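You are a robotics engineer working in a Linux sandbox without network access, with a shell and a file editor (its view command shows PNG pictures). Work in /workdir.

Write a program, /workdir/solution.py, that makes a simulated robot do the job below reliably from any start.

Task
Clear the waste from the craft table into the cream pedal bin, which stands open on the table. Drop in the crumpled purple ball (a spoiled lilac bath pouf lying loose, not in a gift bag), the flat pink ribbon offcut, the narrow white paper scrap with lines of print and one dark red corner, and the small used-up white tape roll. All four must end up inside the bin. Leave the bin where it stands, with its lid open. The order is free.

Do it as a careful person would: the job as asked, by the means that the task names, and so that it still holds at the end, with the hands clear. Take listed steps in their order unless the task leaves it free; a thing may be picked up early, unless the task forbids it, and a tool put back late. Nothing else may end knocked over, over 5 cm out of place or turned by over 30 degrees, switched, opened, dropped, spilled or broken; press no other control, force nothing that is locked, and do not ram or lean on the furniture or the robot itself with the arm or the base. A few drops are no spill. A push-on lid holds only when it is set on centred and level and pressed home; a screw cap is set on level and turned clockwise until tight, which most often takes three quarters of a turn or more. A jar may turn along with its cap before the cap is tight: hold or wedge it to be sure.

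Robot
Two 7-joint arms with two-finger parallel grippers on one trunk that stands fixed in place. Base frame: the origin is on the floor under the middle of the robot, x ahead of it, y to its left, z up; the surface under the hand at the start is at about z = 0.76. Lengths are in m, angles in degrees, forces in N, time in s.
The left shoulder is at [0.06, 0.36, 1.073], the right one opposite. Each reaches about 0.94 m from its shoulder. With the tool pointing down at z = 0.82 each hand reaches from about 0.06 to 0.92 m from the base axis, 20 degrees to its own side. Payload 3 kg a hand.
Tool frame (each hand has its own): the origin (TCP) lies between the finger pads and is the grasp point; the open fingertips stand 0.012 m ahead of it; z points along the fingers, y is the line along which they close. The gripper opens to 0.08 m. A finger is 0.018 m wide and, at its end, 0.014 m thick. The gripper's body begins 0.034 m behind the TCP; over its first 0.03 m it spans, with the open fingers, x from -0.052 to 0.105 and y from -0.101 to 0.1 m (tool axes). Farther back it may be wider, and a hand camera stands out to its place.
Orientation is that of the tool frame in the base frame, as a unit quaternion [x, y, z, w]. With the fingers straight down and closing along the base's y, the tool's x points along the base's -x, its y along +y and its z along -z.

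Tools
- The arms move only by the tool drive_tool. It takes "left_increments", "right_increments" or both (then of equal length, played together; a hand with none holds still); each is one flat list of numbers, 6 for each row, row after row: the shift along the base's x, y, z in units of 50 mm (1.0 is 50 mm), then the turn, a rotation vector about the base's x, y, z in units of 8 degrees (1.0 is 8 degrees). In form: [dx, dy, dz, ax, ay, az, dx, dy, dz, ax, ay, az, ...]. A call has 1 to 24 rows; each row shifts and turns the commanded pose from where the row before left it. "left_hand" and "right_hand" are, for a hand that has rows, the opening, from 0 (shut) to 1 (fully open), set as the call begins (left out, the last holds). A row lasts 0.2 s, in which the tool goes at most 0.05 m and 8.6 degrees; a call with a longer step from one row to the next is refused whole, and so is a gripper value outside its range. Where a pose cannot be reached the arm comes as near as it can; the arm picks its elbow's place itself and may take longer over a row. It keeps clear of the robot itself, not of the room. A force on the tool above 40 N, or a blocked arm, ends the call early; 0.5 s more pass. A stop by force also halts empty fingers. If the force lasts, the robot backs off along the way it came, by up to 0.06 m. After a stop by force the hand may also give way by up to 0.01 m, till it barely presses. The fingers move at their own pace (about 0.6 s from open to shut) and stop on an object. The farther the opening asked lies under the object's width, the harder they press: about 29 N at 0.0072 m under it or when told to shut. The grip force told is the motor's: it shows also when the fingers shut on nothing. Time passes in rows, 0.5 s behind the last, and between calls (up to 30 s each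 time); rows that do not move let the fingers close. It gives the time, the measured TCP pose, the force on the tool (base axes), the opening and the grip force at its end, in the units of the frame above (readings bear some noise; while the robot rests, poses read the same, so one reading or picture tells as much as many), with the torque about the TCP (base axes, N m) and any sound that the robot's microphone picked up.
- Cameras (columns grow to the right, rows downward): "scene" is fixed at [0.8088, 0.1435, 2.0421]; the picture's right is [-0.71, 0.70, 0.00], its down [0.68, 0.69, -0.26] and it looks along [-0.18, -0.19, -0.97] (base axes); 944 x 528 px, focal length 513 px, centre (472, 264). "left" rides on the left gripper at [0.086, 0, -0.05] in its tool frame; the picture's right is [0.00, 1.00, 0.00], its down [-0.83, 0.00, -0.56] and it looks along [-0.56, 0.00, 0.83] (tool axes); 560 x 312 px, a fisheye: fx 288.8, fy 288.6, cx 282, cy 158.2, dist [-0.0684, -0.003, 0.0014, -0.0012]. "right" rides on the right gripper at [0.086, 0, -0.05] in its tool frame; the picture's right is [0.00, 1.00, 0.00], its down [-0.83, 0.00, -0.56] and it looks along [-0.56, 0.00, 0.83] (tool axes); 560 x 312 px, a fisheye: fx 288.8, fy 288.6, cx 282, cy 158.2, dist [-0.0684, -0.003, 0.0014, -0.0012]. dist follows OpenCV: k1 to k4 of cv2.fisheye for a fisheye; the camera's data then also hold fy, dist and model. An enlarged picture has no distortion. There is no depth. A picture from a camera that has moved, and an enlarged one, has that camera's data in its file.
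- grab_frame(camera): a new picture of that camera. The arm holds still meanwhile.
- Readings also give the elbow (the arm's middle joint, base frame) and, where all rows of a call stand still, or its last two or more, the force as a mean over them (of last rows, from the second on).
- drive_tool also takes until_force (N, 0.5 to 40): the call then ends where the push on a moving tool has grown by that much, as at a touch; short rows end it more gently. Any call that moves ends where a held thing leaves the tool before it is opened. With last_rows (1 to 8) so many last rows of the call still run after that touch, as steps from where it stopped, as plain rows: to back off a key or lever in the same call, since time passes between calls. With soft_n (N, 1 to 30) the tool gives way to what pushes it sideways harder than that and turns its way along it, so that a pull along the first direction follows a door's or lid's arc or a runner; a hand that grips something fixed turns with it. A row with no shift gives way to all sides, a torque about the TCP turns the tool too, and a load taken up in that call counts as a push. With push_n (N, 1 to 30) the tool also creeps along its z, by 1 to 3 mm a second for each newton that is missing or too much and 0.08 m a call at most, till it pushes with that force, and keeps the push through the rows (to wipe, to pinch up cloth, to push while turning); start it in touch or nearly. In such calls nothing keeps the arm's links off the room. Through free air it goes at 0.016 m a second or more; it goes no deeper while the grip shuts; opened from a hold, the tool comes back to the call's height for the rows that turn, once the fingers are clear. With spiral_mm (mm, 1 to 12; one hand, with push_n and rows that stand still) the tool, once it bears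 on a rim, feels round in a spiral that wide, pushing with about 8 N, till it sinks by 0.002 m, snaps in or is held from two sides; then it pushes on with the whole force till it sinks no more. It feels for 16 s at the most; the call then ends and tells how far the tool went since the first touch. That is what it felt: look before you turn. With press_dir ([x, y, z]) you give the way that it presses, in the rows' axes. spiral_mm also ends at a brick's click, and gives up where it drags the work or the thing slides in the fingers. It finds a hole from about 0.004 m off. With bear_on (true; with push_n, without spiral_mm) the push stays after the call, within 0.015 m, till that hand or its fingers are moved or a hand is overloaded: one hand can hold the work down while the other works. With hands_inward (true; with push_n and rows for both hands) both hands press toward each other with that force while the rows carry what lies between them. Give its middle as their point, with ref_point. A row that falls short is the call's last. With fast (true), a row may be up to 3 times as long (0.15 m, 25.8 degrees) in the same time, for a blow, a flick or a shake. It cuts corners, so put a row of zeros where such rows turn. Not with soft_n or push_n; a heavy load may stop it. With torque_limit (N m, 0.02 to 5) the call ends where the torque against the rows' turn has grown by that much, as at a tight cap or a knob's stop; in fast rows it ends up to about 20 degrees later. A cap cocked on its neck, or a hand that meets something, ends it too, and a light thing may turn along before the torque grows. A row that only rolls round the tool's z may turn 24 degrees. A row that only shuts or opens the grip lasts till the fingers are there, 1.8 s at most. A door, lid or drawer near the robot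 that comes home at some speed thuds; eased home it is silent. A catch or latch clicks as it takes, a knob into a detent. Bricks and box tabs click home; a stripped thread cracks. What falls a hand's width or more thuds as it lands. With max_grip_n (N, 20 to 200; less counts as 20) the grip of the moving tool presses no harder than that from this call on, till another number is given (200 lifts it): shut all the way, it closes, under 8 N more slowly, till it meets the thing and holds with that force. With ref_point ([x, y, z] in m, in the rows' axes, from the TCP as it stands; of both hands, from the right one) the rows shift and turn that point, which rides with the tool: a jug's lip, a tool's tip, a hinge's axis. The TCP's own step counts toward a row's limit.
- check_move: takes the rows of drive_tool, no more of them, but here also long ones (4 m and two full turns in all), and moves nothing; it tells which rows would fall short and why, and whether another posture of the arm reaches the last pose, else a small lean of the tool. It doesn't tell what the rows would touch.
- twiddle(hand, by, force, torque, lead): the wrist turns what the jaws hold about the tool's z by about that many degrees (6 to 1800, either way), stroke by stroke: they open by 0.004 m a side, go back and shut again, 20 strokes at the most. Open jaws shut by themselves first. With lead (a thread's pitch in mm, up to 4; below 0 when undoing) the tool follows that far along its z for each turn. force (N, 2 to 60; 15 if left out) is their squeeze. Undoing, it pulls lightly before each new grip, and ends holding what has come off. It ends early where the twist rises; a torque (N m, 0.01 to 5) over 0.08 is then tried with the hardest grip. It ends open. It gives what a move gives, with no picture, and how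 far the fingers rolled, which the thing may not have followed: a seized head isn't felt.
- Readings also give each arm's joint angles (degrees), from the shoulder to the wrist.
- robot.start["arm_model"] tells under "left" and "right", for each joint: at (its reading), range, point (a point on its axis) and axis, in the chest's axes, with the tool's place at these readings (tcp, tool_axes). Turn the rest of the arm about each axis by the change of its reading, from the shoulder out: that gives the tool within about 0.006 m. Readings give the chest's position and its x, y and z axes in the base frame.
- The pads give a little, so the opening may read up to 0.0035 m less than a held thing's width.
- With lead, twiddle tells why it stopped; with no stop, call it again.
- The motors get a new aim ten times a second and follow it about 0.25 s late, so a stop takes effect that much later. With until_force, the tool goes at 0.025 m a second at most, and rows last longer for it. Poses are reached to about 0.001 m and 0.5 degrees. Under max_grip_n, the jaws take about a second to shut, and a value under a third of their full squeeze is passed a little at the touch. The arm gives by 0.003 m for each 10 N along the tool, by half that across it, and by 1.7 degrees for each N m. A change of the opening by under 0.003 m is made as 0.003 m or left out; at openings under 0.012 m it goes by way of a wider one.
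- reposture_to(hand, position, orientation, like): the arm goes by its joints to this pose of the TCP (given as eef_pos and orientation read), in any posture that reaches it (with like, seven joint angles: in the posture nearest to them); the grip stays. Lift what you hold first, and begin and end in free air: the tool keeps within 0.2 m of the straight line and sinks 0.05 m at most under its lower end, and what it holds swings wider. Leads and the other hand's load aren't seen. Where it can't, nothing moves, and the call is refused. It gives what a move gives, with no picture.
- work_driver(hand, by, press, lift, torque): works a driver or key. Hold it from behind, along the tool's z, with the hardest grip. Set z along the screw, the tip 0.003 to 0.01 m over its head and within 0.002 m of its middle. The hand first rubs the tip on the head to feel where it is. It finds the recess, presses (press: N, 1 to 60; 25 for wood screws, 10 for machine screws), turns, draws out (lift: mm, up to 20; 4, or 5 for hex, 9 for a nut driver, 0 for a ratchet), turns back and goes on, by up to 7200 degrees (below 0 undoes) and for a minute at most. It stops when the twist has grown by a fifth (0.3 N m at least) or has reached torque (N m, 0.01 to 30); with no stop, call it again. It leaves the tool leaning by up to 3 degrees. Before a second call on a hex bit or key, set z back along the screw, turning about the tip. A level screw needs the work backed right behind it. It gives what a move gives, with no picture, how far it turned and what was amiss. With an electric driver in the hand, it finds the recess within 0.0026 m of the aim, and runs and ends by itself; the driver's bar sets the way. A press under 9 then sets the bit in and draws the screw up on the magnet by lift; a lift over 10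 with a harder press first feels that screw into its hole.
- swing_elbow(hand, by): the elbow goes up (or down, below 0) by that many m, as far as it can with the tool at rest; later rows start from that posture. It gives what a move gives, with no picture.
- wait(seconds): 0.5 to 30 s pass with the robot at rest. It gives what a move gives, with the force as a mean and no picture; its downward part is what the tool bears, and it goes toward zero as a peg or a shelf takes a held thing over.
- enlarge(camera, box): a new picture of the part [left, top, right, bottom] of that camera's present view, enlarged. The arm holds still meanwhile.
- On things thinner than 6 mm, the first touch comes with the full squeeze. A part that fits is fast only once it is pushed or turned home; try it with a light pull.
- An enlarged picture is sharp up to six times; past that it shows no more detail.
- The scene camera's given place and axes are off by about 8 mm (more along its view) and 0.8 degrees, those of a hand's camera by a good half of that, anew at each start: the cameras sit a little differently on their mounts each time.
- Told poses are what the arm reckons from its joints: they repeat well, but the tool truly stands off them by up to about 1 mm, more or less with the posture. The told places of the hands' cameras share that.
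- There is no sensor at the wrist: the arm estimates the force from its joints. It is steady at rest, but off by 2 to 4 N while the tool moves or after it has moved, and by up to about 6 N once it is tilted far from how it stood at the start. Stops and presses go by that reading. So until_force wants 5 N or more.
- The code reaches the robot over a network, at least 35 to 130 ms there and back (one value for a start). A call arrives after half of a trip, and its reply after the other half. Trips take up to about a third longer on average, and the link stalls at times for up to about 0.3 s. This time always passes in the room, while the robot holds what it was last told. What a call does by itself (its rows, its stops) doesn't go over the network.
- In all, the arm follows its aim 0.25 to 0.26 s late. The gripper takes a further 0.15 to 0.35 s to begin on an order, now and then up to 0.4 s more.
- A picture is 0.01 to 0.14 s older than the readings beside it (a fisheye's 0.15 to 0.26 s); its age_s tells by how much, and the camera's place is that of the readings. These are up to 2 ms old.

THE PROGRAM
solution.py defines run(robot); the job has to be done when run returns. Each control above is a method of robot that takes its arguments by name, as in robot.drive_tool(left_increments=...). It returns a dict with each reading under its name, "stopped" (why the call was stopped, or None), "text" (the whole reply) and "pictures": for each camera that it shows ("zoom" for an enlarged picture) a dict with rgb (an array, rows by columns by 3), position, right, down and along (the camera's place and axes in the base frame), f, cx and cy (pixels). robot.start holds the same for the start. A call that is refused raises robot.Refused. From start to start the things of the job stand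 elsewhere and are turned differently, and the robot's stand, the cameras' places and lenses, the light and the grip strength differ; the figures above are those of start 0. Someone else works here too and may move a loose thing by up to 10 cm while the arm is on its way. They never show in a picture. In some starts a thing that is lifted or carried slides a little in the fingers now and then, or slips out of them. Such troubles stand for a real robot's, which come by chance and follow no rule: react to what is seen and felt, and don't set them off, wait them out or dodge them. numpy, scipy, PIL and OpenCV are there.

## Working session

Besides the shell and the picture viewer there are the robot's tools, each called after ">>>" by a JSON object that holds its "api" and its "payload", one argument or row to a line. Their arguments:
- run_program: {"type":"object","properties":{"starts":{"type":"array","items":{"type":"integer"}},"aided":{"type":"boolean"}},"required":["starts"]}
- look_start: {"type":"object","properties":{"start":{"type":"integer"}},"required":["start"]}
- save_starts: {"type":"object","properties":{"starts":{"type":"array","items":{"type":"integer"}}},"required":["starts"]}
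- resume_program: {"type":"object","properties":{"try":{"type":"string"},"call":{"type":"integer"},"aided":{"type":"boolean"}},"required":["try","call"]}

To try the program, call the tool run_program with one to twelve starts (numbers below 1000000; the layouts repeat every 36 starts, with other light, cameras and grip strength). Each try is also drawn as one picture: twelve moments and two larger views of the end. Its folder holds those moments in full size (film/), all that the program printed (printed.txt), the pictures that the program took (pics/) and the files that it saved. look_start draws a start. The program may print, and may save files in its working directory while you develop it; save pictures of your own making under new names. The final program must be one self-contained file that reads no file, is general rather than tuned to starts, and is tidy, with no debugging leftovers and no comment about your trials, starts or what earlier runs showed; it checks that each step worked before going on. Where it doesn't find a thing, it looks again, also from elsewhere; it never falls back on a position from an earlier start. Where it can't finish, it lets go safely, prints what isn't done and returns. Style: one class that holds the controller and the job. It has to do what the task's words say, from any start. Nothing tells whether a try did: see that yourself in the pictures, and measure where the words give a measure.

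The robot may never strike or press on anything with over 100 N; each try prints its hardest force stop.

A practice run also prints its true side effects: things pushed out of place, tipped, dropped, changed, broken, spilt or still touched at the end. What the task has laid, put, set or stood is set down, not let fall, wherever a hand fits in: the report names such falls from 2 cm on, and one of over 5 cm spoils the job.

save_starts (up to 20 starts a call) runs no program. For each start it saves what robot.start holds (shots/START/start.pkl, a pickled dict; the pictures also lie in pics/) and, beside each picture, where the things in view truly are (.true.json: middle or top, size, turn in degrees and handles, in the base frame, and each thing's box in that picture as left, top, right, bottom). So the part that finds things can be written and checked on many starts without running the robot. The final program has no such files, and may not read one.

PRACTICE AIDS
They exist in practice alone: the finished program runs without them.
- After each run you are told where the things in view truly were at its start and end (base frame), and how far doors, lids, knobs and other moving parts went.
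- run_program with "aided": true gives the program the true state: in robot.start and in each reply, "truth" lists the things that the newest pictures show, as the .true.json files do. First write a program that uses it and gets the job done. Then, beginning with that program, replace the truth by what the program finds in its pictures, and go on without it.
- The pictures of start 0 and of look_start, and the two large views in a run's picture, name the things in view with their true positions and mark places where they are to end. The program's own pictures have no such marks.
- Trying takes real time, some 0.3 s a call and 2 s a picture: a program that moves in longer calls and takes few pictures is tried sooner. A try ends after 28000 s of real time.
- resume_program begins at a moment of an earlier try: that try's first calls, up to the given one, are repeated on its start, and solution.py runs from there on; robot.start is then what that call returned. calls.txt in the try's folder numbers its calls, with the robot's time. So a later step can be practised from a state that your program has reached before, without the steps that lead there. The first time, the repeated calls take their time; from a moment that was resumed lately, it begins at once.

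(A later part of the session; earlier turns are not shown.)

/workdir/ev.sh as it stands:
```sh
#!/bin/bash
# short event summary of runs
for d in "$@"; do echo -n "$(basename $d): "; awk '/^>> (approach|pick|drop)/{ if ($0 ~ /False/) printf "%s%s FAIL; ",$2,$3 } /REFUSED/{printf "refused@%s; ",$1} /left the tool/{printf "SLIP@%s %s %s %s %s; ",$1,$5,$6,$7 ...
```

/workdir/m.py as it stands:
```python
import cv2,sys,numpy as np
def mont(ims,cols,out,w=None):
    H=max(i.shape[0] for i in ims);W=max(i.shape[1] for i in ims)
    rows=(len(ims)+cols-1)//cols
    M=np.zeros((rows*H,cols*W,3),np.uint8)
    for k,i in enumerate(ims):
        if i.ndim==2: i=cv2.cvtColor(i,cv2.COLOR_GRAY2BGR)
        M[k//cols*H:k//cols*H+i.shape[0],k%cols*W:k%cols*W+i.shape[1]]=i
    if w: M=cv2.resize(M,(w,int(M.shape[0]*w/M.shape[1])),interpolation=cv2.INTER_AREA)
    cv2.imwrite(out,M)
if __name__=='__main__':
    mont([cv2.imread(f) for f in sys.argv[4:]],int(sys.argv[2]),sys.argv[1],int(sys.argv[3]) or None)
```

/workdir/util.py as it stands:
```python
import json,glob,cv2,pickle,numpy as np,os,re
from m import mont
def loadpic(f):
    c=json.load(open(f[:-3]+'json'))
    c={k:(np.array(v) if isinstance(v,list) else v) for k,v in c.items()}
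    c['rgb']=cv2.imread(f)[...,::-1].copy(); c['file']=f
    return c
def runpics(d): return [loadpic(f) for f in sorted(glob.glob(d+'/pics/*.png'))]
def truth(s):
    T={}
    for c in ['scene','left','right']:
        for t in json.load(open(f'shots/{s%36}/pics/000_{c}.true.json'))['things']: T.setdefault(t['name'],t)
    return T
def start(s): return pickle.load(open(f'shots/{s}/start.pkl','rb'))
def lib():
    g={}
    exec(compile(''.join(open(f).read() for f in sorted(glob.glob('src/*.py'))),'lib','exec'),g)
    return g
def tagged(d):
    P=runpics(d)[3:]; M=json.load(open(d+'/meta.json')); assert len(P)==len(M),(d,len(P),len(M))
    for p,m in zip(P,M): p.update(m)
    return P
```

```bash
cd /workdir; ./ev.sh runs/013_*; cat runs/013_start17/log.txt | cut -c1-260 | grep -v "enlarge\|grab_frame" | sed -n '10,140p'
```

```text
013_start0: room0.010@78; room0.010@80; room0.010@86; cpu 21
013_start1: noroute; approach('ribbon', FAIL; noroute; approach('paper', FAIL; refused@94; noroute; approach('ribbon', FAIL; noroute; approach('paper', FAIL; noroute; approach('ribbon', FAIL; noroute; approach('paper', FAIL; cpu 54
013_start10: refused@43; refused@45; noroute; approach('ribbon', FAIL; refused@66; noroute; approach('paper', FAIL; noroute; approach('paper', FAIL; noroute; approach('paper', FAIL; cpu 42
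013_start14: room0.011@81; noroute; approach('paper', FAIL; noroute; noroute; approach('paper', FAIL; noroute; approach('paper', FAIL; noroute; cpu 44
013_start17: refused@72; room0.009@86; noroute; approach('paper', FAIL; refused@119; room-0.029@122; approach('paper', FAIL; noroute; approach('paper', FAIL; noroute; cpu 38
013_start18: refused@108; cpu 21
013_start2: cpu 21
013_start24: refused@53; SLIP@107 [0.824 0.395 0.858] q; pick('tape', FAIL; cpu 25
013_start29: refused@40; refused@42; refused@97; cpu 22
013_start3: SLIP@68 [ 0.634 -0.255 1.058]; drop('pouf', FAIL; refused@105; nopose; approach('pouf', FAIL; nopose; approach('pouf', FAIL; cpu 27
013_start31: noroute; approach('ribbon', FAIL; refused@56; noroute; approach('paper', FAIL; SLIP@86 [0.634 0.643 0.86 ]; pick('tape', FAIL; noroute; approach('paper', FAIL; room0.002@146; noroute; approach('paper', FAIL; noroute; noroute; cpu 53
013_start33: refused@39; cpu 24
23 repos l t25.4 [0.487 0.397 1.45 ] q [-11   5   7  50  -1 135  -5] dq [-6  0  7  0 -1  0  0] F [0.  0.6 1.3] gap 0.0801 room 9.000   
27 repos l t27.6 [0.41  0.115 1.449] q [ 32   5   3  50   0 135  35] dq [-3  0  3  0  0  0  0] F [ 1.4  0.6 -0.1] gap 0.0801 room 9.000   
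31 repos l t31.8 [0.102 0.599 1.491] q [-77 -30  -2  80  -1 130   2] dq [ 3  0 -2  0 -1  0  2] F [ 1.5 -0.9 -0.7] gap 0.0801 room 9.000   
>> survey ((array([0.386, 0.286]), np.float64(329.0)), np.float64(0.2500000000000001), {'ribbon': namespace(centre=array([0.64 , 0.083]), angle=np.float64(148.99254182863436), length=0.085, width=0.045, score=1), 'pouf': namespace(centre=array([ 0.452, -0.021]
>> plan_pose ('right', 'cost 1.3 room 0.103', array([ -0.006,  -0.004,  -0.002, -70.242,  -2.139,   1.479]), array([0.644, 0.02 , 1.217]), array([20., 22.,  5., 73., 34., 81., 91.]))
>> plan_route (1, (array([1.275]), array([0.091])))
40 repos r t40.1 [0.644 0.02  1.217] q [17 22  8 73 33 81 92] dq [-2  0  3  0 -1 -1  1] F [-0.7  0.2  1.8] gap 0.0801 room 0.102   
>> plan_pose ('right', 'cost 0.9 room 0.034', array([-0.   ,  0.   ,  0.   , 17.076,  8.055,  0.   ]), array([0.639, 0.083, 0.774]), array([ 23.,  45.,  20.,  88., -28.,  47.,  70.]))
>> plan_route (2, (array([2.266]), array([0.034])))
42 repos r t43.9 [0.623 0.037 0.885] q [ 20  35  18 101 -26  40  86] dq [ 1  0 -2  0  2 -1 -1] F [ 1.1 -1.5  0.4] gap 0.0801 room 0.057   
43 repos r t45.2 [0.627 0.085 0.858] q [ 22  45  21  88 -28  47  70] dq [0 0 0 0 0 0 0] F [ 0.2 -1.7  0.6] gap 0.0801 room 0.034   
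>> plan_pose ('right', 'cost 0.5 room 0.035', array([-0.001,  0.   ,  0.   , 23.574,  7.552,  0.   ]), array([0.639, 0.083, 0.774]), array([ 23.,  44.,  20.,  89., -27.,  46.,  62.]))
>> plan_pose ('right', 'cost 0.7 room 0.039', array([ -0.003,   0.001,   0.   , -82.415,  -2.44 ,  -0.303]), array([0.383, 0.288, 1.129]), array([ 52.,  38.,  21.,  56., -14.,  90., -28.]))
>> plan_route (3, (array([5.62]), array([0.019])))
45 drive r t48.4 [0.627 0.085 0.858] q [ 21  45  22  88 -29  47  63] dq  F [-0.2 -1.1  0.3] gap 0.0801 room 0.036 {'right_hand': 1.0}  
46 drive r t49.8 [0.635 0.084 0.814] q [ 22  50  20  86 -30  44  64] dq  F [ 0.2 -1.7  0.7] gap 0.0801 room 0.058   
>> approach ('ribbon', True)
48 drive r t53.8 [0.638 0.082 0.773] q [ 23  55  18  84 -31  41  64] dq  F [-0.3 -0.9  0.6] gap 0.0801 room 0.032 {'until_force': 5} stopped in row 17 (right hand): the force on the tool changed by as much as was asked; the commanded pose now lies on the row's
49 drive r t55.0 [0.639 0.081 0.773] q [ 23  55  18  83 -31  41  64] dq  F [-1.7 -2.4  5.6] gap 0.0801 room 0.032 {'push_n': 5}  
50 drive r t59.4 [0.639 0.08  0.773] q [ 23  55  18  84 -30  41  64] dq  F [-0.6 -4.4  4.3] gap 0.002 room 0.032 {'push_n': 5, 'right_hand': 0.0}  
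51 drive r t61.0 [0.627 0.085 0.856] q [ 22  45  20  88 -27  46  63] dq  F [ 0.1 -1.9 -0.9] gap 0.002 room 0.036   
>> pick ('ribbon', True)
52 repos r t63.6 [ 0.617 -0.137  1.451] q [  3  21  20  38  13 107  43] dq [-1  1  2 -1 -1  1  1] F [ 1.  -0.3  0.9] gap 0.002 room 0.099   
53 repos r t65.7 [0.25  0.194 1.45 ] q [ 44  24  22  38  34 113   8] dq [-4  0  7  0 -4 -1  1] F [-0.7  1.9 -1.4] gap 0.0017 room 0.038   
54 repos r t68.4 [0.384 0.287 1.129] q [ 52  38  20  56 -14  90 -28] dq [ 0  0 -1  0  0  0  0] F [0.3 0.1 1.1] gap 0.002 room 0.038   
56 drive r t70.9 [0.384 0.287 1.13 ] q [ 52  38  21  56 -14  90 -29] dq  F [ 0.5 -0.1  0.8] gap 0.0798 room 0.040 {'right_hand': 1.0}  
>> drop ('ribbon', True)
>> plan_pose ('right', 'cost 0.5 room 0.048', array([ -0.005,   0.008,  -0.012, -14.694,  -0.931,  -1.202]), array([ 0.497, -0.018,  1.208]), array([ 32.,  17.,  -4.,  77.,  25., 113.,  47.]))
>> plan_route (3, (array([2.305]), array([0.037])))
58 repos r t75.4 [0.26  0.194 1.262] q [ 44  37  36  42   8 127  88] dq [ 0  0 -1  1  1  0  0] F [-1.1  1.2 -0.3] gap 0.0798 room 0.040   
59 repos r t77.8 [ 0.473 -0.051  1.576] q [ 12   9  25  35   8 105  59] dq [-9  1 13 -1 -4  0  2] F [ 0.7 -1.4  1.6] gap 0.0798 room 0.077   
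60 repos r t79.7 [ 0.496 -0.017  1.207] q [ 31  16  -3  77  25 113  46] dq [0 0 0 0 0 0 0] F [-0.6  1.6 -0.2] gap 0.0798 room 0.047   
>> plan_pose ('right', 'cost 0.6 room 0.055', array([ 0.   ,  0.   ,  0.   ,  0.064, -0.394,  0.   ]), array([ 0.452, -0.021,  0.774]), array([ 39.,  16.,   2., 134.,  -2.,  31., -48.]))
>> plan_route (2, (array([1.145]), array([0.049])))
62 repos r t83.3 [ 0.6   -0.099  1.25 ] q [ 30  -4  -4 102  -3  64  -2] dq [-4  0  4  0  0  0  0] F [ 0.8 -0.6 -0.9] gap 0.0798 room 0.110   
63 repos r t86.0 [ 0.452 -0.021  0.859] q [ 37  16   3 134  -3  31 -47] dq [-1  0  1  0 -1  0  1] F [1.  0.8 0.3] gap 0.0798 room 0.070   
>> plan_pose ('right', 'cost 0.0 room 0.055', array([ 0.   ,  0.   ,  0.   , -0.014, -0.338,  0.   ]), array([ 0.452, -0.021,  0.774]), array([ 37.,  16.,   4., 134.,  -2.,  31., -47.]))
>> plan_pose ('right', 'cost 0.8 room 0.036', array([  0.003,   0.003,   0.004, -80.881,  -0.188,  -1.448]), array([0.389, 0.289, 1.133]), array([ 53.,  36.,  17.,  60., -11.,  85., -31.]))
>> plan_route (3, (array([4.911]), array([0.032])))
65 drive r t88.5 [ 0.452 -0.02   0.859] q [ 37  16   4 134  -2  31 -48] dq  F [ 1.1  0.1 -0.2] gap 0.0798 room 0.072 {'right_hand': 1.0}  
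66 drive r t89.9 [ 0.452 -0.021  0.814] q [ 37  22   3 133  -3  25 -47] dq  F [0.3 0.  0.9] gap 0.0798 room 0.093   
>> approach ('pouf', True)
68 drive r t93.8 [ 0.452 -0.021  0.772] q [ 38  28   3 132  -4  20 -46] dq  F [ 0.4 -0.6  1. ] gap 0.0798 room 0.054 {'until_force': 5} stopped in row 16 (right hand): the force on the tool changed by as much as was asked; the commanded pose now lies on the ro
69 drive r t95.8 [ 0.452 -0.021  0.772] q [ 38  28   3 132  -4  20 -46] dq  F [ 0.5 -0.5  0.9] gap 0.0669 room 0.054 {'right_hand': 0.7625}  
70 drive r t97.3 [ 0.452 -0.021  0.859] q [ 36  16   5 134  -3  31 -47] dq  F [-0.1 -0.3 -1.3] gap 0.0669 room 0.072   
>> pick ('pouf', True)
71 repos r t100.5 [ 0.376 -0.212  1.343] q [ 20 -15   9  92  -8 127 -64] dq [1 0 0 0 0 0 0] F [ 0.7  1.8 -1.9] gap 0.0669 room 0.061   
72 reposture_to REFUSED it found no way there; nothing moved
73 repos r t102.1 [0.4   0.033 1.375] q [ 27   5  18  67  13 112 -46] dq [-10   1  11   0  -1   0   1] F [ 0.1  0.  -0.5] gap 0.0669 room 0.053   
74 repos r t103.6 [0.306 0.25  1.426] q [ 53  24   5  41  35  98 -29] dq [ 0  0  1 -1 -1  0  0] F [ 0.4 -0.2 -1.1] gap 0.0669 room 0.032   
75 repos r t105.5 [0.389 0.289 1.132] q [ 52  36  18  60 -12  86 -31] dq [0 0 1 0 0 0 0] F [ 0.7 -0.7 -0.4] gap 0.0669 room 0.036   
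77 drive r t107.8 [0.388 0.288 1.132] q [ 52  36  18  60 -12  86 -31] dq  F [ 0.8 -0.5  0.2] gap 0.0801 room 0.036 {'right_hand': 1.0}  ['heard: thud']
>> drop ('pouf', True)
>> plan_pose ('right', 'cost 0.6 room 0.090', array([ -0.007,  -0.005,   0.003, -59.723,   0.327,  -0.056]), array([ 0.646, -0.09 ,  1.223]), array([18., 22., -5., 70., 34., 98., 75.]))
>> plan_route (3, (array([1.676]), array([0.037])))
79 repos r t110.9 [0.281 0.203 1.355] q [ 34  36  55  38   0 118   2] dq [ 0 -1 -2  0  2  0 -1] F [-0.5  1.7 -1.2] gap 0.0801 room 0.061   
80 repos r t113.5 [0.418 0.077 1.477] q [ 19  16  25  45  33 109  79] dq [-4  0  5  1 -2 -1  0] F [-1.6  0.6  0.6] gap 0.0801 room 0.109   
81 repos r t115.8 [ 0.646 -0.089  1.224] q [18 22 -5 70 34 98 75] dq [0 0 0 0 0 0 0] F [-0.6  0.2  1.2] gap 0.0801 room 0.090   
>> plan_pose ('left', 'cost 12.6 room 0.015', array([ 0.005,  0.004,  0.   ,  0.681, 26.36 ,  0.   ]), array([ 0.626, -0.044,  0.773]), array([ 71.,  42., -42., 109.,  78.,  39., -94.]))
>> plan_route (1, (array([1.268]), array([0.088])))
83 repos r t121.9 [ 0.102 -0.599  1.491] q [-76 -30  -2  80  -1 130   2] dq [ 4  0 -2  0 -1  0  2] F [-0.4 -0.1 -0.8] gap 0.0801 room 0.142   
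>> plan_route (3, (array([7.602]), array([0.02])))
84 repos l t127.9 [0.557 0.366 1.609] q [ 40   6 -61  41  35 102 -49] dq [-1 -2  6  2 -5 -2  1] F [-0.4  2.2 -2. ] gap 0.0801 room 0.148   
85 repos l t130.6 [ 0.347 -0.039  1.358] q [102 -20 -46  94  12  90 -20] dq [0 0 0 0 0 0 0] F [-0.8  1.8  0.9] gap 0.0801 room 0.061   
86 repos l t133.1 [ 0.614 -0.008  0.849] q [ 67  40 -38 109  76  37 -94] dq [-3 -2  4  0 -2 -2  0] F [-1.9 -0.1  0.3] gap 0.0801 room 0.009   
>> plan_pose ('left', 'cost 11.2 room 0.014', array([ 0.003,  0.003,  0.   ,  2.085, 27.007,  0.   ]), array([ 0.627, -0.045,  0.773]), array([ 70.,  42., -41., 109.,  80.,  38., -94.]))
>> plan_pose ('left', 'cost 1.2 room 0.039', array([  0.001,  -0.001,   0.003, -16.363,  -8.809,   0.214]), array([0.389, 0.284, 1.132]), array([ 24., -35.,  -8., 141.,  -5.,  82.,   2.]))
>> plan_route False
>> approach ('paper', False)
>> plan_pose ('left', 'cost 1.0 room 0.045', array([ -0.003,  -0.003,  -0.003, -44.082,  -0.595,   0.03 ]), array([0.553, 0.575, 1.217]), array([ -8.,   6.,  -5.,  90., -28., 102., -58.]))
>> plan_route (3, (array([8.143]), array([0.02])))
88 repos l t141.0 [ 0.376 -0.03   1.399] q [ 93 -16 -41  88  12  90 -18] dq [-2  1  2  0  1  0 -1] F [-1.7  1.6  0. ] gap 0.0801 room 0.057   
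89 repos l t144.3 [0.216 0.503 1.544] q [   4  -15  -14   51  -32  158 -104] dq [ 1  0 -1  0  0  0  0] F [ 2.1  0.7 -1.6] gap 0.0801 room 0.138   
90 repos l t146.4 [0.553 0.575 1.217] q [ -7   7  -6  90 -28 102 -58] dq [ 1  0 -1  0  0  0  0] F [ 3.  -0.3  0.1] gap 0.0801 room 0.045   
>> plan_pose ('left', 'cost 2.6 room 0.024', array([  0.   ,   0.   ,   0.   , -63.967,  -2.134,   0.   ]), array([0.523, 0.611, 0.774]), array([-22.,  17.,  -6., 132.,  -1.,  31., -90.]))
>> plan_route (2, (array([1.26]), array([0.026])))
92 repos l t150.2 [0.555 0.775 1.236] q [-24   4 -17  96   2  62 -79] dq [-3  0  3  0  0  0  0] F [ 0.6 -0.8 -0.9] gap 0.0801 room 0.101   
93 repos l t152.1 [0.525 0.607 0.859] q [-22  17  -5 132  -1  31 -90] dq [0 0 0 0 0 0 0] F [1.8 1.1 0.1] gap 0.0801 room 0.023   
>> plan_pose ('left', 'cost 2.1 room 0.024', array([  0.   ,   0.   ,   0.   , -63.804,  -2.232,   0.   ]), array([0.523, 0.611, 0.774]), array([-22.,  17.,  -5., 132.,  -1.,  31., -90.]))
>> plan_pose ('left', 'cost 0.9 room 0.043', array([  0.003,   0.   ,   0.002, -15.759,  -7.76 ,  -4.2  ]), array([0.391, 0.287, 1.131]), array([ -6., -36.,  14., 141.,  11.,  82., -13.]))
>> plan_route (2, (array([2.169]), array([0.025])))
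95 drive l t154.4 [0.524 0.608 0.859] q [-22  17  -5 132  -1  31 -90] dq  F [1.3 0.1 0.3] gap 0.0801 room 0.024 {'left_hand': 1.0}  
96 drive l t155.8 [0.524 0.609 0.814] q [-23  23  -5 132  -1  25 -91] dq  F [ 0.  -0.2  0.3] gap 0.0801 room 0.021   
>> approach ('tape', True)
98 drive l t159.5 [0.524 0.611 0.773] q [-23  29  -4 130  -1  21 -90] dq  F [0.6 0.  1. ] gap 0.0801 room 0.023 {'until_force': 5} stopped in row 15 (left hand): the force on the tool changed by as much as was asked; the commanded pose now lies on the row's li
99 drive l t161.5 [0.524 0.61  0.773] q [-23  29  -4 130  -1  21 -90] dq  F [0.7 0.  0.7] gap 0.0426 room 0.023 {'left_hand': 0.43750000000000006}  
100 drive l t163.1 [0.524 0.607 0.859] q [-22  17  -5 132  -2  31 -89] dq  F [ 0.6  0.9 -1.5] gap 0.0426 room 0.023   
>> pick ('tape', True)
101 repos l t166.0 [0.335 0.29  1.368] q [-26 -38  13 108  27 121 -27] dq [0 0 0 0 0 0 0] F [-1.   1.  -0.3] gap 0.0426 room 0.098   
102 repos l t167.8 [0.391 0.287 1.131] q [ -5 -36  13 141  10  82 -13] dq [ 1  0 -1  0  0  0  0] F [0.5 1.6 0.8] gap 0.0426 room 0.042   
104 drive l t170.2 [0.391 0.287 1.131] q [ -5 -36  13 141  10  82 -13] dq  F [0.5 1.4 0.8] gap 0.0798 room 0.043 {'left_hand': 1.0}  ['heard: thud']
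>> drop ('tape', True)
>> plan_route (2, (array([1.158]), array([0.044])))
106 repos l t172.2 [0.382 0.299 1.239] q [-16 -38  12 127  20  99  -8] dq [0 0 0 0 0 0 0] F [ 1.   1.2 -1.9] gap 0.0798 room 0.075   
107 repos l t174.7 [0.102 0.598 1.492] q [-76 -30  -2  80  -1 130   2] dq [ 4  0 -2  0 -1  0  2] F [2.1 0.1 0.1] gap 0.0798 room 0.061   
>> plan_pose ('right', 'cost 1.2 room 0.087', array([ -0.01 ,  -0.003,  -0.004, -56.833,  -1.783,   0.719]), array([ 0.649, -0.104,  1.215]), array([ 8., 23.,  7., 70., 32., 98., 73.]))
>> plan_route (1, (array([1.148]), array([0.086])))
116 repos r t179.9 [ 0.649 -0.103  1.215] q [ 6 23 10 70 30 98 73] dq [-2  0  3  0 -1  0  1] F [-0.8 -0.2  0.8] gap 0.0801 room 0.086   
>> plan_pose ('left', 'cost 12.6 room 0.015', array([ 0.005,  0.005,  0.   ,  1.29 , 26.228,  0.   ]), array([ 0.625, -0.043,  0.773]), array([ 71.,  42., -41., 109.,  78.,  39., -94.]))
>> plan_route (1, (array([1.163]), array([0.086])))
118 repos r t184.4 [ 0.102 -0.598  1.491] q [-77 -30  -1  80  -1 130   1] dq [ 3  0 -1  0 -1  0  1] F [ 0.7 -1.5 -1. ] gap 0.0801 room 0.142   
>> plan_route (2, (array([8.312]), array([0.02])))
119 reposture_to REFUSED it found no way there; nothing moved
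120 repos l t186.9 [0.445 0.496 1.488] q [-41 -25   6  88  25  97 -23] dq [-60   6  33  -1  27   5 -19] F [ 0.4  1.7 -1.7] gap 0.0798 room 0.081   
121 repos l t189.0 [ 0.432 -0.065  1.442] q [ -1 -18  31  96  52  69 -41] dq [-115   14   83   -3   55   16  -30] F [-3.1  1.4 -0.3] gap 0.0798 room 0.024   
122 repos l t190.7 [ 0.569 -0.066  1.276] q [ 20   3  11 100  60  59 -59] dq [-51 -39  52  -9 -19  20  35] F [-3.4 -0.4  1. ] gap 0.0798 room -0.029  stopped (left hand): the force on the tool passed its limit at 89 N (the readings are from after the stop); th
>> approach ('paper', False)
>> plan_route (2, (array([1.734]), array([0.022])))
123 repos l t193.2 [ 0.439 -0.124  1.486] q [ 24  -7  16  88  60  61 -62] dq [ 4  0 -4  0 -1  0  0] F [-4.2  0.8  0.3] gap 0.0798 room 0.059   
124 repos l t197.4 [0.103 0.599 1.491] q [-76 -30  -2  80  -1 130   2] dq [ 4  0 -2  0 -1  0  2] F [ 1.9  0.6 -1. ] gap 0.0798 room 0.061   
>> plan_pose ('right', 'cost 1.1 room 0.092', array([  0.   ,   0.002,  -0.008, -74.71 ,  -0.386,  -0.173]), array([ 0.646, -0.092,  1.212]), array([12., 14.,  3., 84., 34., 84., 85.]))
>> plan_route (1, (array([1.157]), array([0.091])))
133 repos r t202.7 [ 0.647 -0.092  1.212] q [ 8 14  8 84 33 83 86] dq [-4  0  5  0 -1 -1  0] F [-0.5 -0.8  1. ] gap 0.0801 room 0.092   
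>> plan_pose ('right', 'cost 12.9 room 0.015', array([ 0.006,  0.002,  0.   ,  1.462, 26.287,  0.   ]), array([ 0.627, -0.042,  0.773]), array([ 80.,  55., -51.,  94.,  19.,  56.,  99.]))
>> plan_route (3, (array([5.133]), array([0.02])))
135 repos r t206.0 [ 0.672 -0.059  1.479] q [ 5 25  8 47 62 88 98] dq [ 0  1  0 -1  0  0  0] F [-0.5 -0.7  0.2] gap 0.0801 room 0.090   
136 repos r t209.3 [ 0.492 -0.069  0.938] q [ 67   5 -32 138  -4  31  99] dq [-6  0  6  0 -1  0  0] F [ 1.3 -1.1 -0.7] gap 0.0801 room 0.076   
137 repos r t211.5 [ 0.615 -0.006  0.849] q [ 79  55 -50  94  17  56 100] dq [-1 -1  1  0 -2  0  1] F [ 1.4 -2.6  0.3] gap 0.0801 room 0.018   
>> plan_pose ('right', 'cost 11.8 room 0.016', array([ 0.006,  0.003,  0.   ,  2.464, 26.116,  0.   ]), array([ 0.627, -0.042,  0.773]), array([ 81.,  56., -52.,  95.,  20.,  56.,  97.]))
>> plan_pose ('right', 'cost 0.9 room 0.036', array([ -0.002,   0.002,  -0.003, -85.225,   0.035,  -1.241]), array([0.383, 0.288, 1.126]), array([ 51.,  35.,  20.,  62., -12.,  84., -26.]))
>> plan_route False
>> approach ('paper', False)
>> plan_route False
>> plan_route (3, (array([6.529]), array([0.02])))
147 repos r t221.0 [ 0.446 -0.088  0.882] q [ 86  12 -50 140  11  37 104] dq [-2 -1  2  0 -1  0  1] F [ 1.2 -0.1 -0.3] gap 0.0801 room 0.061   
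148 repos r t224.6 [ 0.349 -0.293  1.508] q [ 44   1 -49  46  35 158  77] dq [ 7  0 -7  0  0  0  0] F [-0.6  1.7  0. ] gap 0.0801 room 0.098   
149 repos r t228.8 [ 0.102 -0.599  1.491] q [-77 -30  -1  80  -1 130   1] dq [ 3  0 -1  0 -1  0  1] F [ 1.7 -1.1 -1.4] gap 0.0801 room 0.142   
cpu 38.648159555
```

```bash
cd /workdir; cat > t5.py <<'E'
import re,glob,numpy as np
from util import *
g=lib(); np.set_printoptions(precision=3,suppress=True,linewidth=200)
rows=[]
for d in sorted(glob.glob('runs/013_*')):
    last={}
    for l in open(d+'/log.txt'):
        m=re.match(r'(\d+) (repos|drive) (\w) t[\d.]+ \[(.*?)\] q \[(.*?)\] dq (\[(.*?)\])?',l)
        if not m: continue
        h=m[3]; q=np.array(m[5].split(),float)
        if m[2]=='repos' and h in last:
            dq=np.array(m[7].split(),float); like=q-dq
            out=[]
            for e in (like,q):
                path=np.linspace(last[h],e,40); p=g['tool_pose']('right',path)[0]
                u=p[-1]-p[0]; t=np.clip((p-p[0])@u/(u@u+1e-9),0,1)
                dev=np.linalg.norm(p-p[0]-t[:,None]*u,axis=1).max(); sink=min(p[0,2],p[-1,2])-p[:,2].min()
                out+= [dev,sink]
            sc=g['sphere_centres']('right',np.array([like,q])); off=np.linalg.norm(sc[0]-sc[1],axis=1).max()
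            rows.append((off,*out,d[-7:],m[1],dq,like))
        last[h]=q
rows.sort(key=lambda r:-r[0])
for r in rows[:25]: print('off %.3f like dev %.2f sink %.2f  real dev %.2f sink %.2f'%r[:5],*r[5:])
A=np.array([r[:5] for r in rows]); print(len(A),np.percentile(A[:,0],[50,90,99]),np.sort(A[:,3])[-10:],np.sort(A[:,4])[-10:])
E
python3 t5.py
```

```text
off 0.453 like dev 0.09 sink 0.00  real dev 0.02 sink 0.00 start17 122 [-51. -39.  52.  -9. -19.  20.  35.] [ 71.  42. -41. 109.  79.  39. -94.]
off 0.223 like dev 0.07 sink 0.00  real dev 0.18 sink 0.14 start33 41 [-39.  48.  86.  -4. -60.  35.  17.] [  -9.   -3.   29.   88.  -31.   52. -127.]
off 0.214 like dev 0.08 sink 0.00  real dev 0.09 sink 0.00 start17 121 [-115.   14.   83.   -3.   55.   16.  -30.] [114. -32. -52.  99.  -3.  53. -11.]
off 0.161 like dev 0.05 sink 0.00  real dev 0.02 sink 0.00 _start3 68 [ -2.   3.  -2.  19.   1. -23.  -7.] [ 12.   5.   2.  91.  -3.  86. -68.]
off 0.140 like dev 0.06 sink 0.00  real dev 0.05 sink 0.00 start17 120 [-60.   6.  33.  -1.  27.   5. -19.] [ 19. -31. -27.  89.  -2.  92.  -4.]
off 0.048 like dev 0.02 sink 0.00  real dev 0.02 sink 0.01 start10 47 [-13.   8.  40.  -1. -30.   9.   2.] [   4.   27.   26.   37.  -61.   53. -152.]
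off 0.044 like dev 0.01 sink 0.00  real dev 0.01 sink 0.00 start14 61 [ 32.   0. -32.   0.  -1.   0.   1.] [-26.  -1.  14. 102.  21.  52.  -1.]
off 0.028 like dev 0.06 sink 0.00  real dev 0.06 sink 0.00 _start2 89 [ 20.   0. -19.   0.   0.   0.   0.] [ 11.  -2.   8.  90.  34. 106.  51.]
off 0.027 like dev 0.31 sink 0.00  real dev 0.31 sink 0.00 start10 104 [ 19.  -2. -23.   1.  11.  -2.  -6.] [ -1.  16.  29.  79. -36.  29.  31.]
off 0.018 like dev 0.02 sink 0.00  real dev 0.02 sink 0.00 _start2 63 [-13.   0.  13.   0.   0.   0.   0.] [ 63.   0. -58. 158.   6.  22. -90.]
off 0.018 like dev 0.09 sink 0.00  real dev 0.08 sink 0.00 start14 59 [ 13.   0. -12.   0.   0.   0.   0.] [ -6.  -1.  -6. 103.  35.  77.  88.]
off 0.018 like dev 0.05 sink 0.00  real dev 0.05 sink 0.00 start14 72 [-2. -3.  4.  0. -3.  0.  2.] [ 89.  40. -65.  76.   0.  89. -69.]
off 0.017 like dev 0.04 sink 0.00  real dev 0.04 sink 0.00 start33 86 [-2. -3.  4.  0. -4. -3.  0.] [ 72.  61. -54.  90.  86.  54. -86.]
off 0.015 like dev 0.01 sink 0.01  real dev 0.01 sink 0.01 _start2 79 [-11.   0.  11.   0.   0.   0.   0.] [ 37.   1. -25. 106. -34.  45.  69.]
off 0.015 like dev 0.07 sink 0.00  real dev 0.07 sink 0.00 _start1 96 [-11.   0.  11.   0.   0.   0.   0.] [  25.    1.   15.   76.  -40.   84. -104.]
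off 0.015 like dev 0.02 sink 0.00  real dev 0.02 sink 0.00 _start1 129 [-11.   0.  11.   0.   0.   0.   0.] [ 35.   1.   0. 103.  -9. 100. -14.]
off 0.015 like dev 0.02 sink 0.00  real dev 0.01 sink 0.00 start14 54 [-3. -2.  4.  0. -2.  0.  1.] [ 83.  32. -53.  75.  -3.  91. -71.]
off 0.015 like dev 0.01 sink 0.00  real dev 0.01 sink 0.00 start29 79 [0. 0. 1. 1. 0. 0. 0.] [ 49.  39.   7.  54.  -4.  80. -58.]
off 0.014 like dev 0.03 sink 0.00  real dev 0.03 sink 0.00 start31 40 [ 0.  2. -1. -2.  1.  1.  1.] [13. 18. -6. 36. 45. 86. 83.]
off 0.014 like dev 0.02 sink 0.00  real dev 0.01 sink 0.00 start17 73 [-10.   1.  11.   0.  -1.   0.   1.] [ 37.   4.   7.  67.  14. 112. -47.]
off 0.014 like dev 0.01 sink 0.00  real dev 0.01 sink 0.00 _start1 121 [ 10.   0. -10.   0.   0.   0.   0.] [  21.    1.   20.   80.  -41.   82. -129.]
off 0.014 like dev 0.01 sink 0.00  real dev 0.01 sink 0.00 _start3 72 [ 10.   0. -10.   0.   0.   0.   0.] [  -1.   -2.   10.  108.  -30.   51. -122.]
off 0.014 like dev 0.01 sink 0.00  real dev 0.01 sink 0.00 start31 114 [ 3.  0. -6.  1.  5. -1. -1.] [ 61.  45.   7.  37. -30.  65. -94.]
off 0.014 like dev 0.14 sink 0.00  real dev 0.14 sink 0.00 start17 86 [-3. -2.  4.  0. -2. -2.  0.] [ 70.  42. -42. 109.  78.  39. -94.]
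off 0.014 like dev 0.09 sink 0.00  real dev 0.09 sink 0.00 start31 115 [-5.  0.  8.  0. -5.  1.  2.] [  43.   14.  -29.   39.    7.   32. -188.]
546 [0.007 0.011 0.046] [0.31  0.311 0.312 0.315 0.318 0.319 0.329 0.343 0.344 0.367] [0.012 0.012 0.012 0.013 0.016 0.018 0.038 0.04  0.045 0.141]
```

```bash
cd /workdir; for s in 1 10 17 18 24 29 3 31 33; do echo "== $s"; grep -v "enlarge\|grab_frame\|^>>" runs/013_start$s/log.txt | grep -B1 -A3 REFUSED | cut -c1-135; done; sed -n 36,46p runs/013_start33/calls.txt | cut -c1-400
```

```text
== 1
87 repos l t147.6 [0.102 0.599 1.491] q [-77 -30  -1  80  -1 130   2] dq [ 3  0 -1  0 -1  0  2] F [ 0.3 -0.1 -0.7] gap 0.0798 room 0.04
94 reposture_to REFUSED it found no way there; nothing moved
95 repos l t151.8 [0.437 0.561 1.47 ] q [-27 -14   8  78 -20 107 -52] dq [-1  0  1  0  0  0  0] F [1.3 0.3 1.1] gap 0.0798 room 0.093  
96 repos l t154.3 [0.587 0.081 1.434] q [  14    1   26   76  -40   84 -104] dq [-11   0  11   0   0   0   0] F [ 1.7 -1.1  0.9] gap 0.
97 repos l t155.7 [0.613 0.057 1.212] q [ 32   7   6  95 -35  74 -94] dq [-2  0  2  0  0  0  0] F [1.1 0.1 1.1] gap 0.0798 room 0.048  
== 10
42 repos l t42.1 [0.101 0.599 1.491] q [-77 -30  -1  80  -1 130   1] dq [ 3  0 -1  0 -1  0  1] F [-0.2 -1.1  1.3] gap 0.08 room 0.070  
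43 reposture_to REFUSED it found no way there; nothing moved
44 repos r t45.5 [ 0.49  -0.671  1.56 ] q [-44  -1  20  58 -31  92 -75] dq [-8  0  8  0  0  0  0] F [ 1.7  1.2 -1.5] gap 0.08 room 0.09
45 reposture_to REFUSED it found no way there; nothing moved
46 repos r t48.2 [ 0.689 -0.508  1.584] q [ -19   13   21   48  -45   72 -113] dq [ 1 -1 -1  1  1 -1  0] F [ 0.8 -1.6 -2.3] gap 0.08 ro
47 repos r t51.0 [ 0.785 -0.222  1.584] q [  -9   35   66   36  -91   62 -150] dq [-13   8  40  -1 -30   9   2] F [-2.5 -1.1 -0.9] gap 
48 repos r t53.5 [0.616 0.078 0.856] q [  16   42   26   97  -38   36 -129] dq [0 0 0 0 0 0 0] F [ 0.1 -0.8 -1.3] gap 0.08 room 0.029  
--
65 repos r t91.7 [ 0.536 -0.196  1.297] q [ 28 -18  -6 109  -6  74 -68] dq [-2  0  1  0  1  0 -1] F [-0.3 -0.5 -0.7] gap 0.0669 room 0.
66 reposture_to REFUSED it found no way there; nothing moved
67 repos r t94.2 [0.551 0.058 1.385] q [ 35   2   4  81   8  66 -37] dq [-1  0  1  0  0  0  0] F [-1.   1.1 -1.9] gap 0.0669 room 0.058
68 repos r t95.9 [0.475 0.264 1.456] q [44 22 12 52 21 59 -5] dq [-1  0  1  0  0  0  0] F [-2.3  2.1 -2.2] gap 0.0669 room 0.064   
69 repos r t98.3 [0.381 0.236 1.215] q [60 28  1 57  3 98 12] dq [-3  0  4  0 -2  0  1] F [-0.4 -0.4 -1.3] gap 0.0669 room 0.022   
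== 17
71 repos r t100.5 [ 0.376 -0.212  1.343] q [ 20 -15   9  92  -8 127 -64] dq [1 0 0 0 0 0 0] F [ 0.7  1.8 -1.9] gap 0.0669 room 0.061   
72 reposture_to REFUSED it found no way there; nothing moved
73 repos r t102.1 [0.4   0.033 1.375] q [ 27   5  18  67  13 112 -46] dq [-10   1  11   0  -1   0   1] F [ 0.1  0.  -0.5] gap 0.0669 ro
74 repos r t103.6 [0.306 0.25  1.426] q [ 53  24   5  41  35  98 -29] dq [ 0  0  1 -1 -1  0  0] F [ 0.4 -0.2 -1.1] gap 0.0669 room 0.03
75 repos r t105.5 [0.389 0.289 1.132] q [ 52  36  18  60 -12  86 -31] dq [0 0 1 0 0 0 0] F [ 0.7 -0.7 -0.4] gap 0.0669 room 0.036   
--
118 repos r t184.4 [ 0.102 -0.598  1.491] q [-77 -30  -1  80  -1 130   1] dq [ 3  0 -1  0 -1  0  1] F [ 0.7 -1.5 -1. ] gap 0.0801 room 
119 reposture_to REFUSED it found no way there; nothing moved
120 repos l t186.9 [0.445 0.496 1.488] q [-41 -25   6  88  25  97 -23] dq [-60   6  33  -1  27   5 -19] F [ 0.4  1.7 -1.7] gap 0.0798 r
121 repos l t189.0 [ 0.432 -0.065  1.442] q [ -1 -18  31  96  52  69 -41] dq [-115   14   83   -3   55   16  -30] F [-3.1  1.4 -0.3] ga
122 repos l t190.7 [ 0.569 -0.066  1.276] q [ 20   3  11 100  60  59 -59] dq [-51 -39  52  -9 -19  20  35] F [-3.4 -0.4  1. ] gap 0.079
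== 18
107 repos l t176.4 [0.478 0.127 1.581] q [-13  -8  27  58  26  97 -48] dq [0 0 0 0 0 0 0] F [ 1.2 -0.9 -0.8] gap 0.0426 room 0.059   
108 reposture_to REFUSED it found no way there; nothing moved
109 repos l t178.1 [ 0.524 -0.035  1.516] q [ 17  12  27  48   1  89 -69] dq [-1  0  1  0  0  0  0] F [ 0.8 -0.4 -0.6] gap 0.0426 room 
110 repos l t179.7 [ 0.443 -0.269  1.413] q [ 46  31  30  38 -25  80 -90] dq [-2  0  4  2 -3 -1  1] F [ 1.5 -0.5 -0.2] gap 0.0426 room 
111 repos l t181.8 [ 0.352 -0.245  1.162] q [  48   30   24   65  -11   94 -135] dq [-1  0  2  0 -1  0  0] F [ 0.2 -1.6  0.8] gap 0.042
== 24
52 drive r t65.9 [ 0.835 -0.214  0.858] q [   9   59    4   58   -6   60 -136] dq  F [-0.8  1.   0.4] gap 0.0021 room 0.047   
53 reposture_to REFUSED it found no way there; nothing moved
54 repos r t68.9 [ 0.762 -0.062  1.151] q [ 10  41  14  51  11  82 -69] dq [ 1  0 -1 -1  0  0  0] F [0.9 1.7 0.2] gap 0.0021 room 0.066
55 repos r t72.2 [0.535 0.031 1.429] q [ 12  22  25  45  28 104  -3] dq [ 1  0 -1 -1  0  0  0] F [0.4 2.  1. ] gap 0.0021 room 0.096   
56 repos r t74.9 [0.585 0.076 1.146] q [21 32 19 64 11 93 78] dq [ 0  0 -1  0  1  0  0] F [1.1 1.7 2.6] gap 0.0021 room 0.035   
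== 29
31 repos l t32.6 [0.102 0.6   1.491] q [-77 -30  -2  80  -1 130   2] dq [ 3  0 -2  0 -1  0  2] F [ 1.5 -0.5 -0.6] gap 0.08 room 9.000  
40 reposture_to REFUSED it found no way there; nothing moved
41 repos l t39.3 [0.409 0.641 1.494] q [-43 -19   4  82  -2  92 -72] dq [ 1  0 -1  0 -1  0  0] F [-1.8 -0.6  1.9] gap 0.08 room 0.197  
42 reposture_to REFUSED it found no way there; nothing moved
43 repos l t41.3 [0.566 0.535 1.495] q [ -29  -13    9   83   -2   73 -108] dq [-1  0  1  0  0  0  0] F [0.4 0.3 0.6] gap 0.08 room 0.1
44 repos l t43.1 [0.668 0.358 1.498] q [ -16   -8   15   84   -2   55 -145] dq [-3  0  3  0  1  0  0] F [-2.4  0.9  0.1] gap 0.08 room 
45 repos l t44.5 [0.696 0.053 1.219] q [   9    8   18   99   -6   40 -174] dq [-1  0  1  0  0  0  0] F [0.  0.4 0.2] gap 0.08 room 0.1
--
96 repos r t144.8 [ 0.721 -0.033  1.009] q [ 34  60 -35  39  48 103  93] dq [-1 -1  4  1 -3 -1  0] F [-0.4  1.7 -2.1] gap 0.0019 room 0
97 reposture_to REFUSED it found no way there; nothing moved
98 repos r t146.5 [0.624 0.066 1.162] q [ 42  42 -18  43  21 104  58] dq [-1  0  1  0 -1  0  0] F [ 1.   1.  -1.5] gap 0.0019 room 0.08
99 repos r t148.2 [0.489 0.122 1.327] q [ 53  25  -5  46  -3 105  22] dq [ 1  0 -1  0  0  0  0] F [ 0.2  0.5 -1.9] gap 0.0019 room 0.06
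100 repos r t149.5 [0.501 0.264 1.131] q [57 41 -3 51 -1 82  4] dq [-1  0  1  0 -1  0  0] F [-0.5 -0.3 -1.1] gap 0.0019 room 0.046   
== 3
104 repos l t169.3 [0.618 0.527 1.298] q [-27  28  38  54 -50 127 -20] dq [ 2 -1 -4  0  2 -1 -1] F [-1.4 -0.2 -1. ] gap 0.0414 room 0.1
105 reposture_to REFUSED it found no way there; nothing moved
106 repos l t170.7 [0.652 0.26  1.406] q [-12  20  45  50 -39 109   2] dq [ 1  0 -1  0  1  0  0] F [ 0.1 -1.2 -0.4] gap 0.0414 room 0.0
107 repos l t172.3 [0.52  0.001 1.55 ] q [  4  12  53  45 -29  92  25] dq [ 2  0 -2 -1  0  1  0] F [ 0.2 -1.1 -0.4] gap 0.0414 room 0.0
108 repos l t174.4 [ 0.534 -0.002  1.132] q [  6  13  36  94 -10  82  18] dq [0 0 0 0 0 0 0] F [ 0.3  0.5 -0.1] gap 0.0414 room 0.034  
== 31
55 repos r t78.3 [ 0.633 -0.17   1.49 ] q [ 13  16  20  42 -28 100 -75] dq [ 2  0 -3  0  1  0  0] F [ 1.  -1.2 -2.2] gap 0.0677 room 0.
56 reposture_to REFUSED it found no way there; nothing moved
57 repos r t80.4 [0.589 0.086 1.478] q [ 32  24  17  38 -14  82 -74] dq [ 0  1  0 -2  0  1  0] F [ 0.8 -1.  -3.1] gap 0.0677 room 0.066
58 repos r t81.7 [0.44  0.3   1.477] q [ 51  29  14  39   0  61 -73] dq [-1 -1  0  2  0 -1  0] F [ 0.9 -1.2 -2.5] gap 0.0675 room 0.036
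59 repos r t83.8 [0.484 0.264 1.137] q [ 56  42   9  49 -24  88 -69] dq [0 0 0 0 0 0 0] F [ 0.9 -1.  -2.8] gap 0.0673 room 0.032   
== 33
31 repos l t32.3 [0.102 0.599 1.491] q [-77 -30  -1  80  -1 130   1] dq [ 3  0 -1  0 -1  0  1] F [ 0.  -0.1 -1.6] gap 0.0799 room 9.000
39 reposture_to REFUSED it found no way there; nothing moved
40 repos l t39.5 [0.457 0.619 1.469] q [-44 -16  15  84 -16  91 -63] dq [-1  0  1  0  0  0  0] F [ 1.   1.2 -0.5] gap 0.0799 room 0.177
41 repos l t43.1 [0.685 0.177 1.431] q [ -48   45  115   84  -91   87 -110] dq [-39  48  86  -4 -60  35  17] F [1.7 1.9 2.4] gap 0.0799
42 repos l t46.6 [0.653 0.038 1.22 ] q [   6    5   27  101  -27   49 -132] dq [-2  0  2  0  0  0  0] F [1.5 0.6 0.4] gap 0.0799 room 0
36 35.6 s enlarge
37 35.8 s enlarge
38 35.9 s enlarge
39 39.5 s reposture_to
40 43.1 s reposture_to
41 46.6 s reposture_to
42 46.7 s enlarge
43 49.9 s reposture_to
44 53.2 s reposture_to
45 59.5 s reposture_to
46 61.0 s reposture_to
```

```bash
cd /workdir; cat > t5.py <<'E'
import re,glob,numpy as np
from util import *
from scipy.spatial.transform import Rotation as R, Slerp
g=lib(); np.set_printoptions(precision=2,suppress=True,linewidth=200)
rows=[]
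for d in sorted(glob.glob('runs/013_*')):
    last={}; tl=0
    for l in open(d+'/log.txt'):
        m=re.match(r'(\d+) (repos|drive) (\w) t([\d.]+) \[(.*?)\] q \[(.*?)\] dq (\[(.*?)\])?',l)
        if not m: continue
        h=m[3]; q=np.array(m[6].split(),float); t=float(m[4])
        if m[2]=='repos' and h in last:
            path=np.linspace(last[h],q,40); p,ax=g['tool_pose']('right',path)
            u=p[-1]-p[0]; s=np.clip((p-p[0])@u/(u@u+1e-9),0,1)
            dev=np.linalg.norm(p-p[0]-s[:,None]*u,axis=1).max(); sink=min(p[0,2],p[-1,2])-p[:,2].min()
            rows.append((dev,sink,t-tl,np.abs(q-last[h]).max(),np.linalg.norm(np.diff(p,axis=0),axis=1).sum(),d[-7:],m[1],last[h],q))
        last[h]=q; tl=t
rows.sort(key=lambda r:-r[0])
for r in rows[:200:8]: print('dev %.2f sink %.2f dt %.1f maxdq %d len %.2f'%r[:5],*r[5:])
E
python3 t5.py
```

```text
dev 0.37 sink 0.00 dt 4.4 maxdq 126 len 1.32 start29 105 [50. 34.  2. 50.  4. 84. 17.] [-76. -30.  -1.  80.  -1. 130.   2.]
dev 0.31 sink 0.00 dt 5.1 maxdq 87 len 1.25 start14 87 [-77. -30.  -1.  80.  -1. 130.   2.] [ -3.  47.  13.  84. -10.  43. -14.]
dev 0.27 sink 0.00 dt 4.3 maxdq 109 len 1.07 _start0 110 [   9.   22.   24.   79.   16.   90. -108.] [-76. -30.  -2.  80.  -1. 130.   1.]
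dev 0.25 sink 0.00 dt 9.6 maxdq 180 len 1.02 start24 41 [-77. -30.  -1.  80.  -1. 130.   1.] [  -2.   18.   14.   84.   -5.   45. -179.]
dev 0.23 sink 0.00 dt 3.8 maxdq 77 len 0.93 start18 93 [-76. -30.  -2.  80.  -1. 130.   1.] [  0.  -5.  24. 107.  40.  82.  78.]
dev 0.23 sink 0.00 dt 4.0 maxdq 117 len 0.87 start17 3 [ 40.   3.   6.  63.   0. 114.  46.] [-77. -30.  -2.  80.  -1. 130.   1.]
dev 0.22 sink 0.00 dt 5.3 maxdq 82 len 0.93 start10 101 [-76. -30.  -2.  80.  -1. 130.   2.] [-2. 11. 18. 87. 29. 83. 84.]
dev 0.21 sink 0.00 dt 7.6 maxdq 87 len 0.90 start10 40 [-76. -30.  -2.  80.  -1. 130.   2.] [-6.  5. 18. 96. 35. 76. 89.]
dev 0.20 sink 0.00 dt 3.4 maxdq 72 len 0.85 start14 102 [-5.  7. 22. 72. 15. 86. 54.] [-77. -30.  -1.  80.  -1. 130.   1.]
dev 0.17 sink 0.00 dt 8.0 maxdq 69 len 0.82 _start2 41 [-77. -30.  -1.  80.  -1. 130.   2.] [ -8.  17.   8.  78.  28. 100.  66.]
dev 0.17 sink 0.00 dt 4.2 maxdq 109 len 0.71 start17 31 [ 32.   5.   3.  50.   0. 135.  35.] [-77. -30.  -2.  80.  -1. 130.   2.]
dev 0.17 sink 0.00 dt 4.4 maxdq 109 len 0.70 start24 31 [ 32.   5.   4.  50.   0. 135.  36.] [-77. -30.  -1.  80.  -1. 130.   1.]
dev 0.17 sink 0.00 dt 4.3 maxdq 107 len 0.70 _start1 31 [ 30.   5.   6.  50.   0. 135.  35.] [-77. -30.  -1.  80.  -1. 130.   1.]
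dev 0.17 sink 0.00 dt 4.0 maxdq 105 len 0.69 _start2 31 [ 28.   5.   8.  50.  -1. 135.  35.] [-77. -30.  -1.  80.  -1. 130.   2.]
dev 0.16 sink 0.00 dt 6.0 maxdq 117 len 0.65 start17 84 [-77. -30.  -2.  80.  -1. 130.   2.] [ 40.   6. -61.  41.  35. 102. -49.]
dev 0.14 sink 0.00 dt 3.1 maxdq 85 len 0.67 start24 3 [  8.   4.   5.  62.   0. 114.  13.] [-77. -30.  -1.  80.  -1. 130.   2.]
dev 0.11 sink 0.00 dt 2.7 maxdq 84 len 0.59 _start3 104 [-41.  47.  56. 111. -52.  43.   2.] [-27.  28.  38.  54. -50. 127. -20.]
dev 0.10 sink 0.00 dt 2.9 maxdq 90 len 0.67 start17 101 [-22.  17.  -5. 132.  -2.  31. -89.] [-26. -38.  13. 108.  27. 121. -27.]
dev 0.10 sink 0.00 dt 2.5 maxdq 59 len 0.53 start31 135 [-18. -28.  10. 111.  11.  87. -13.] [-77. -30.  -1.  80.  -1. 130.   1.]
dev 0.09 sink 0.00 dt 2.4 maxdq 48 len 0.74 start24 90 [ 25.  55. -23.  75. -10.  50.  91.] [10. 17. 23. 54. 27. 98. 68.]
dev 0.08 sink 0.00 dt 4.0 maxdq 136 len 0.57 start14 59 [ 64.  18. -39.  41.  24.  88. -48.] [  7.  -1. -18. 103.  35.  77.  88.]
dev 0.07 sink 0.00 dt 2.2 maxdq 50 len 0.61 start33 115 [-30.  28.  -1.  37.  -4. 110.  93.] [-15. -22.  20.  75.  29. 109. 100.]
dev 0.07 sink 0.00 dt 2.0 maxdq 53 len 0.61 _start3 51 [ -4.  45.  18.  86. -11.  55.  53.] [ -6.  12.  32.  61.  19. 108.  51.]
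dev 0.06 sink 0.00 dt 2.6 maxdq 45 len 0.53 start14 70 [-13.  26.  17. 118. -12.  38. -78.] [ -4.   0.  -6.  83. -10.  83. -96.]
dev 0.06 sink 0.00 dt 2.3 maxdq 27 len 0.60 start10 105 [ 18.  14.   6.  80. -25.  27.  25.] [ 18.  41.  23. 100. -37.  33.  48.]
```

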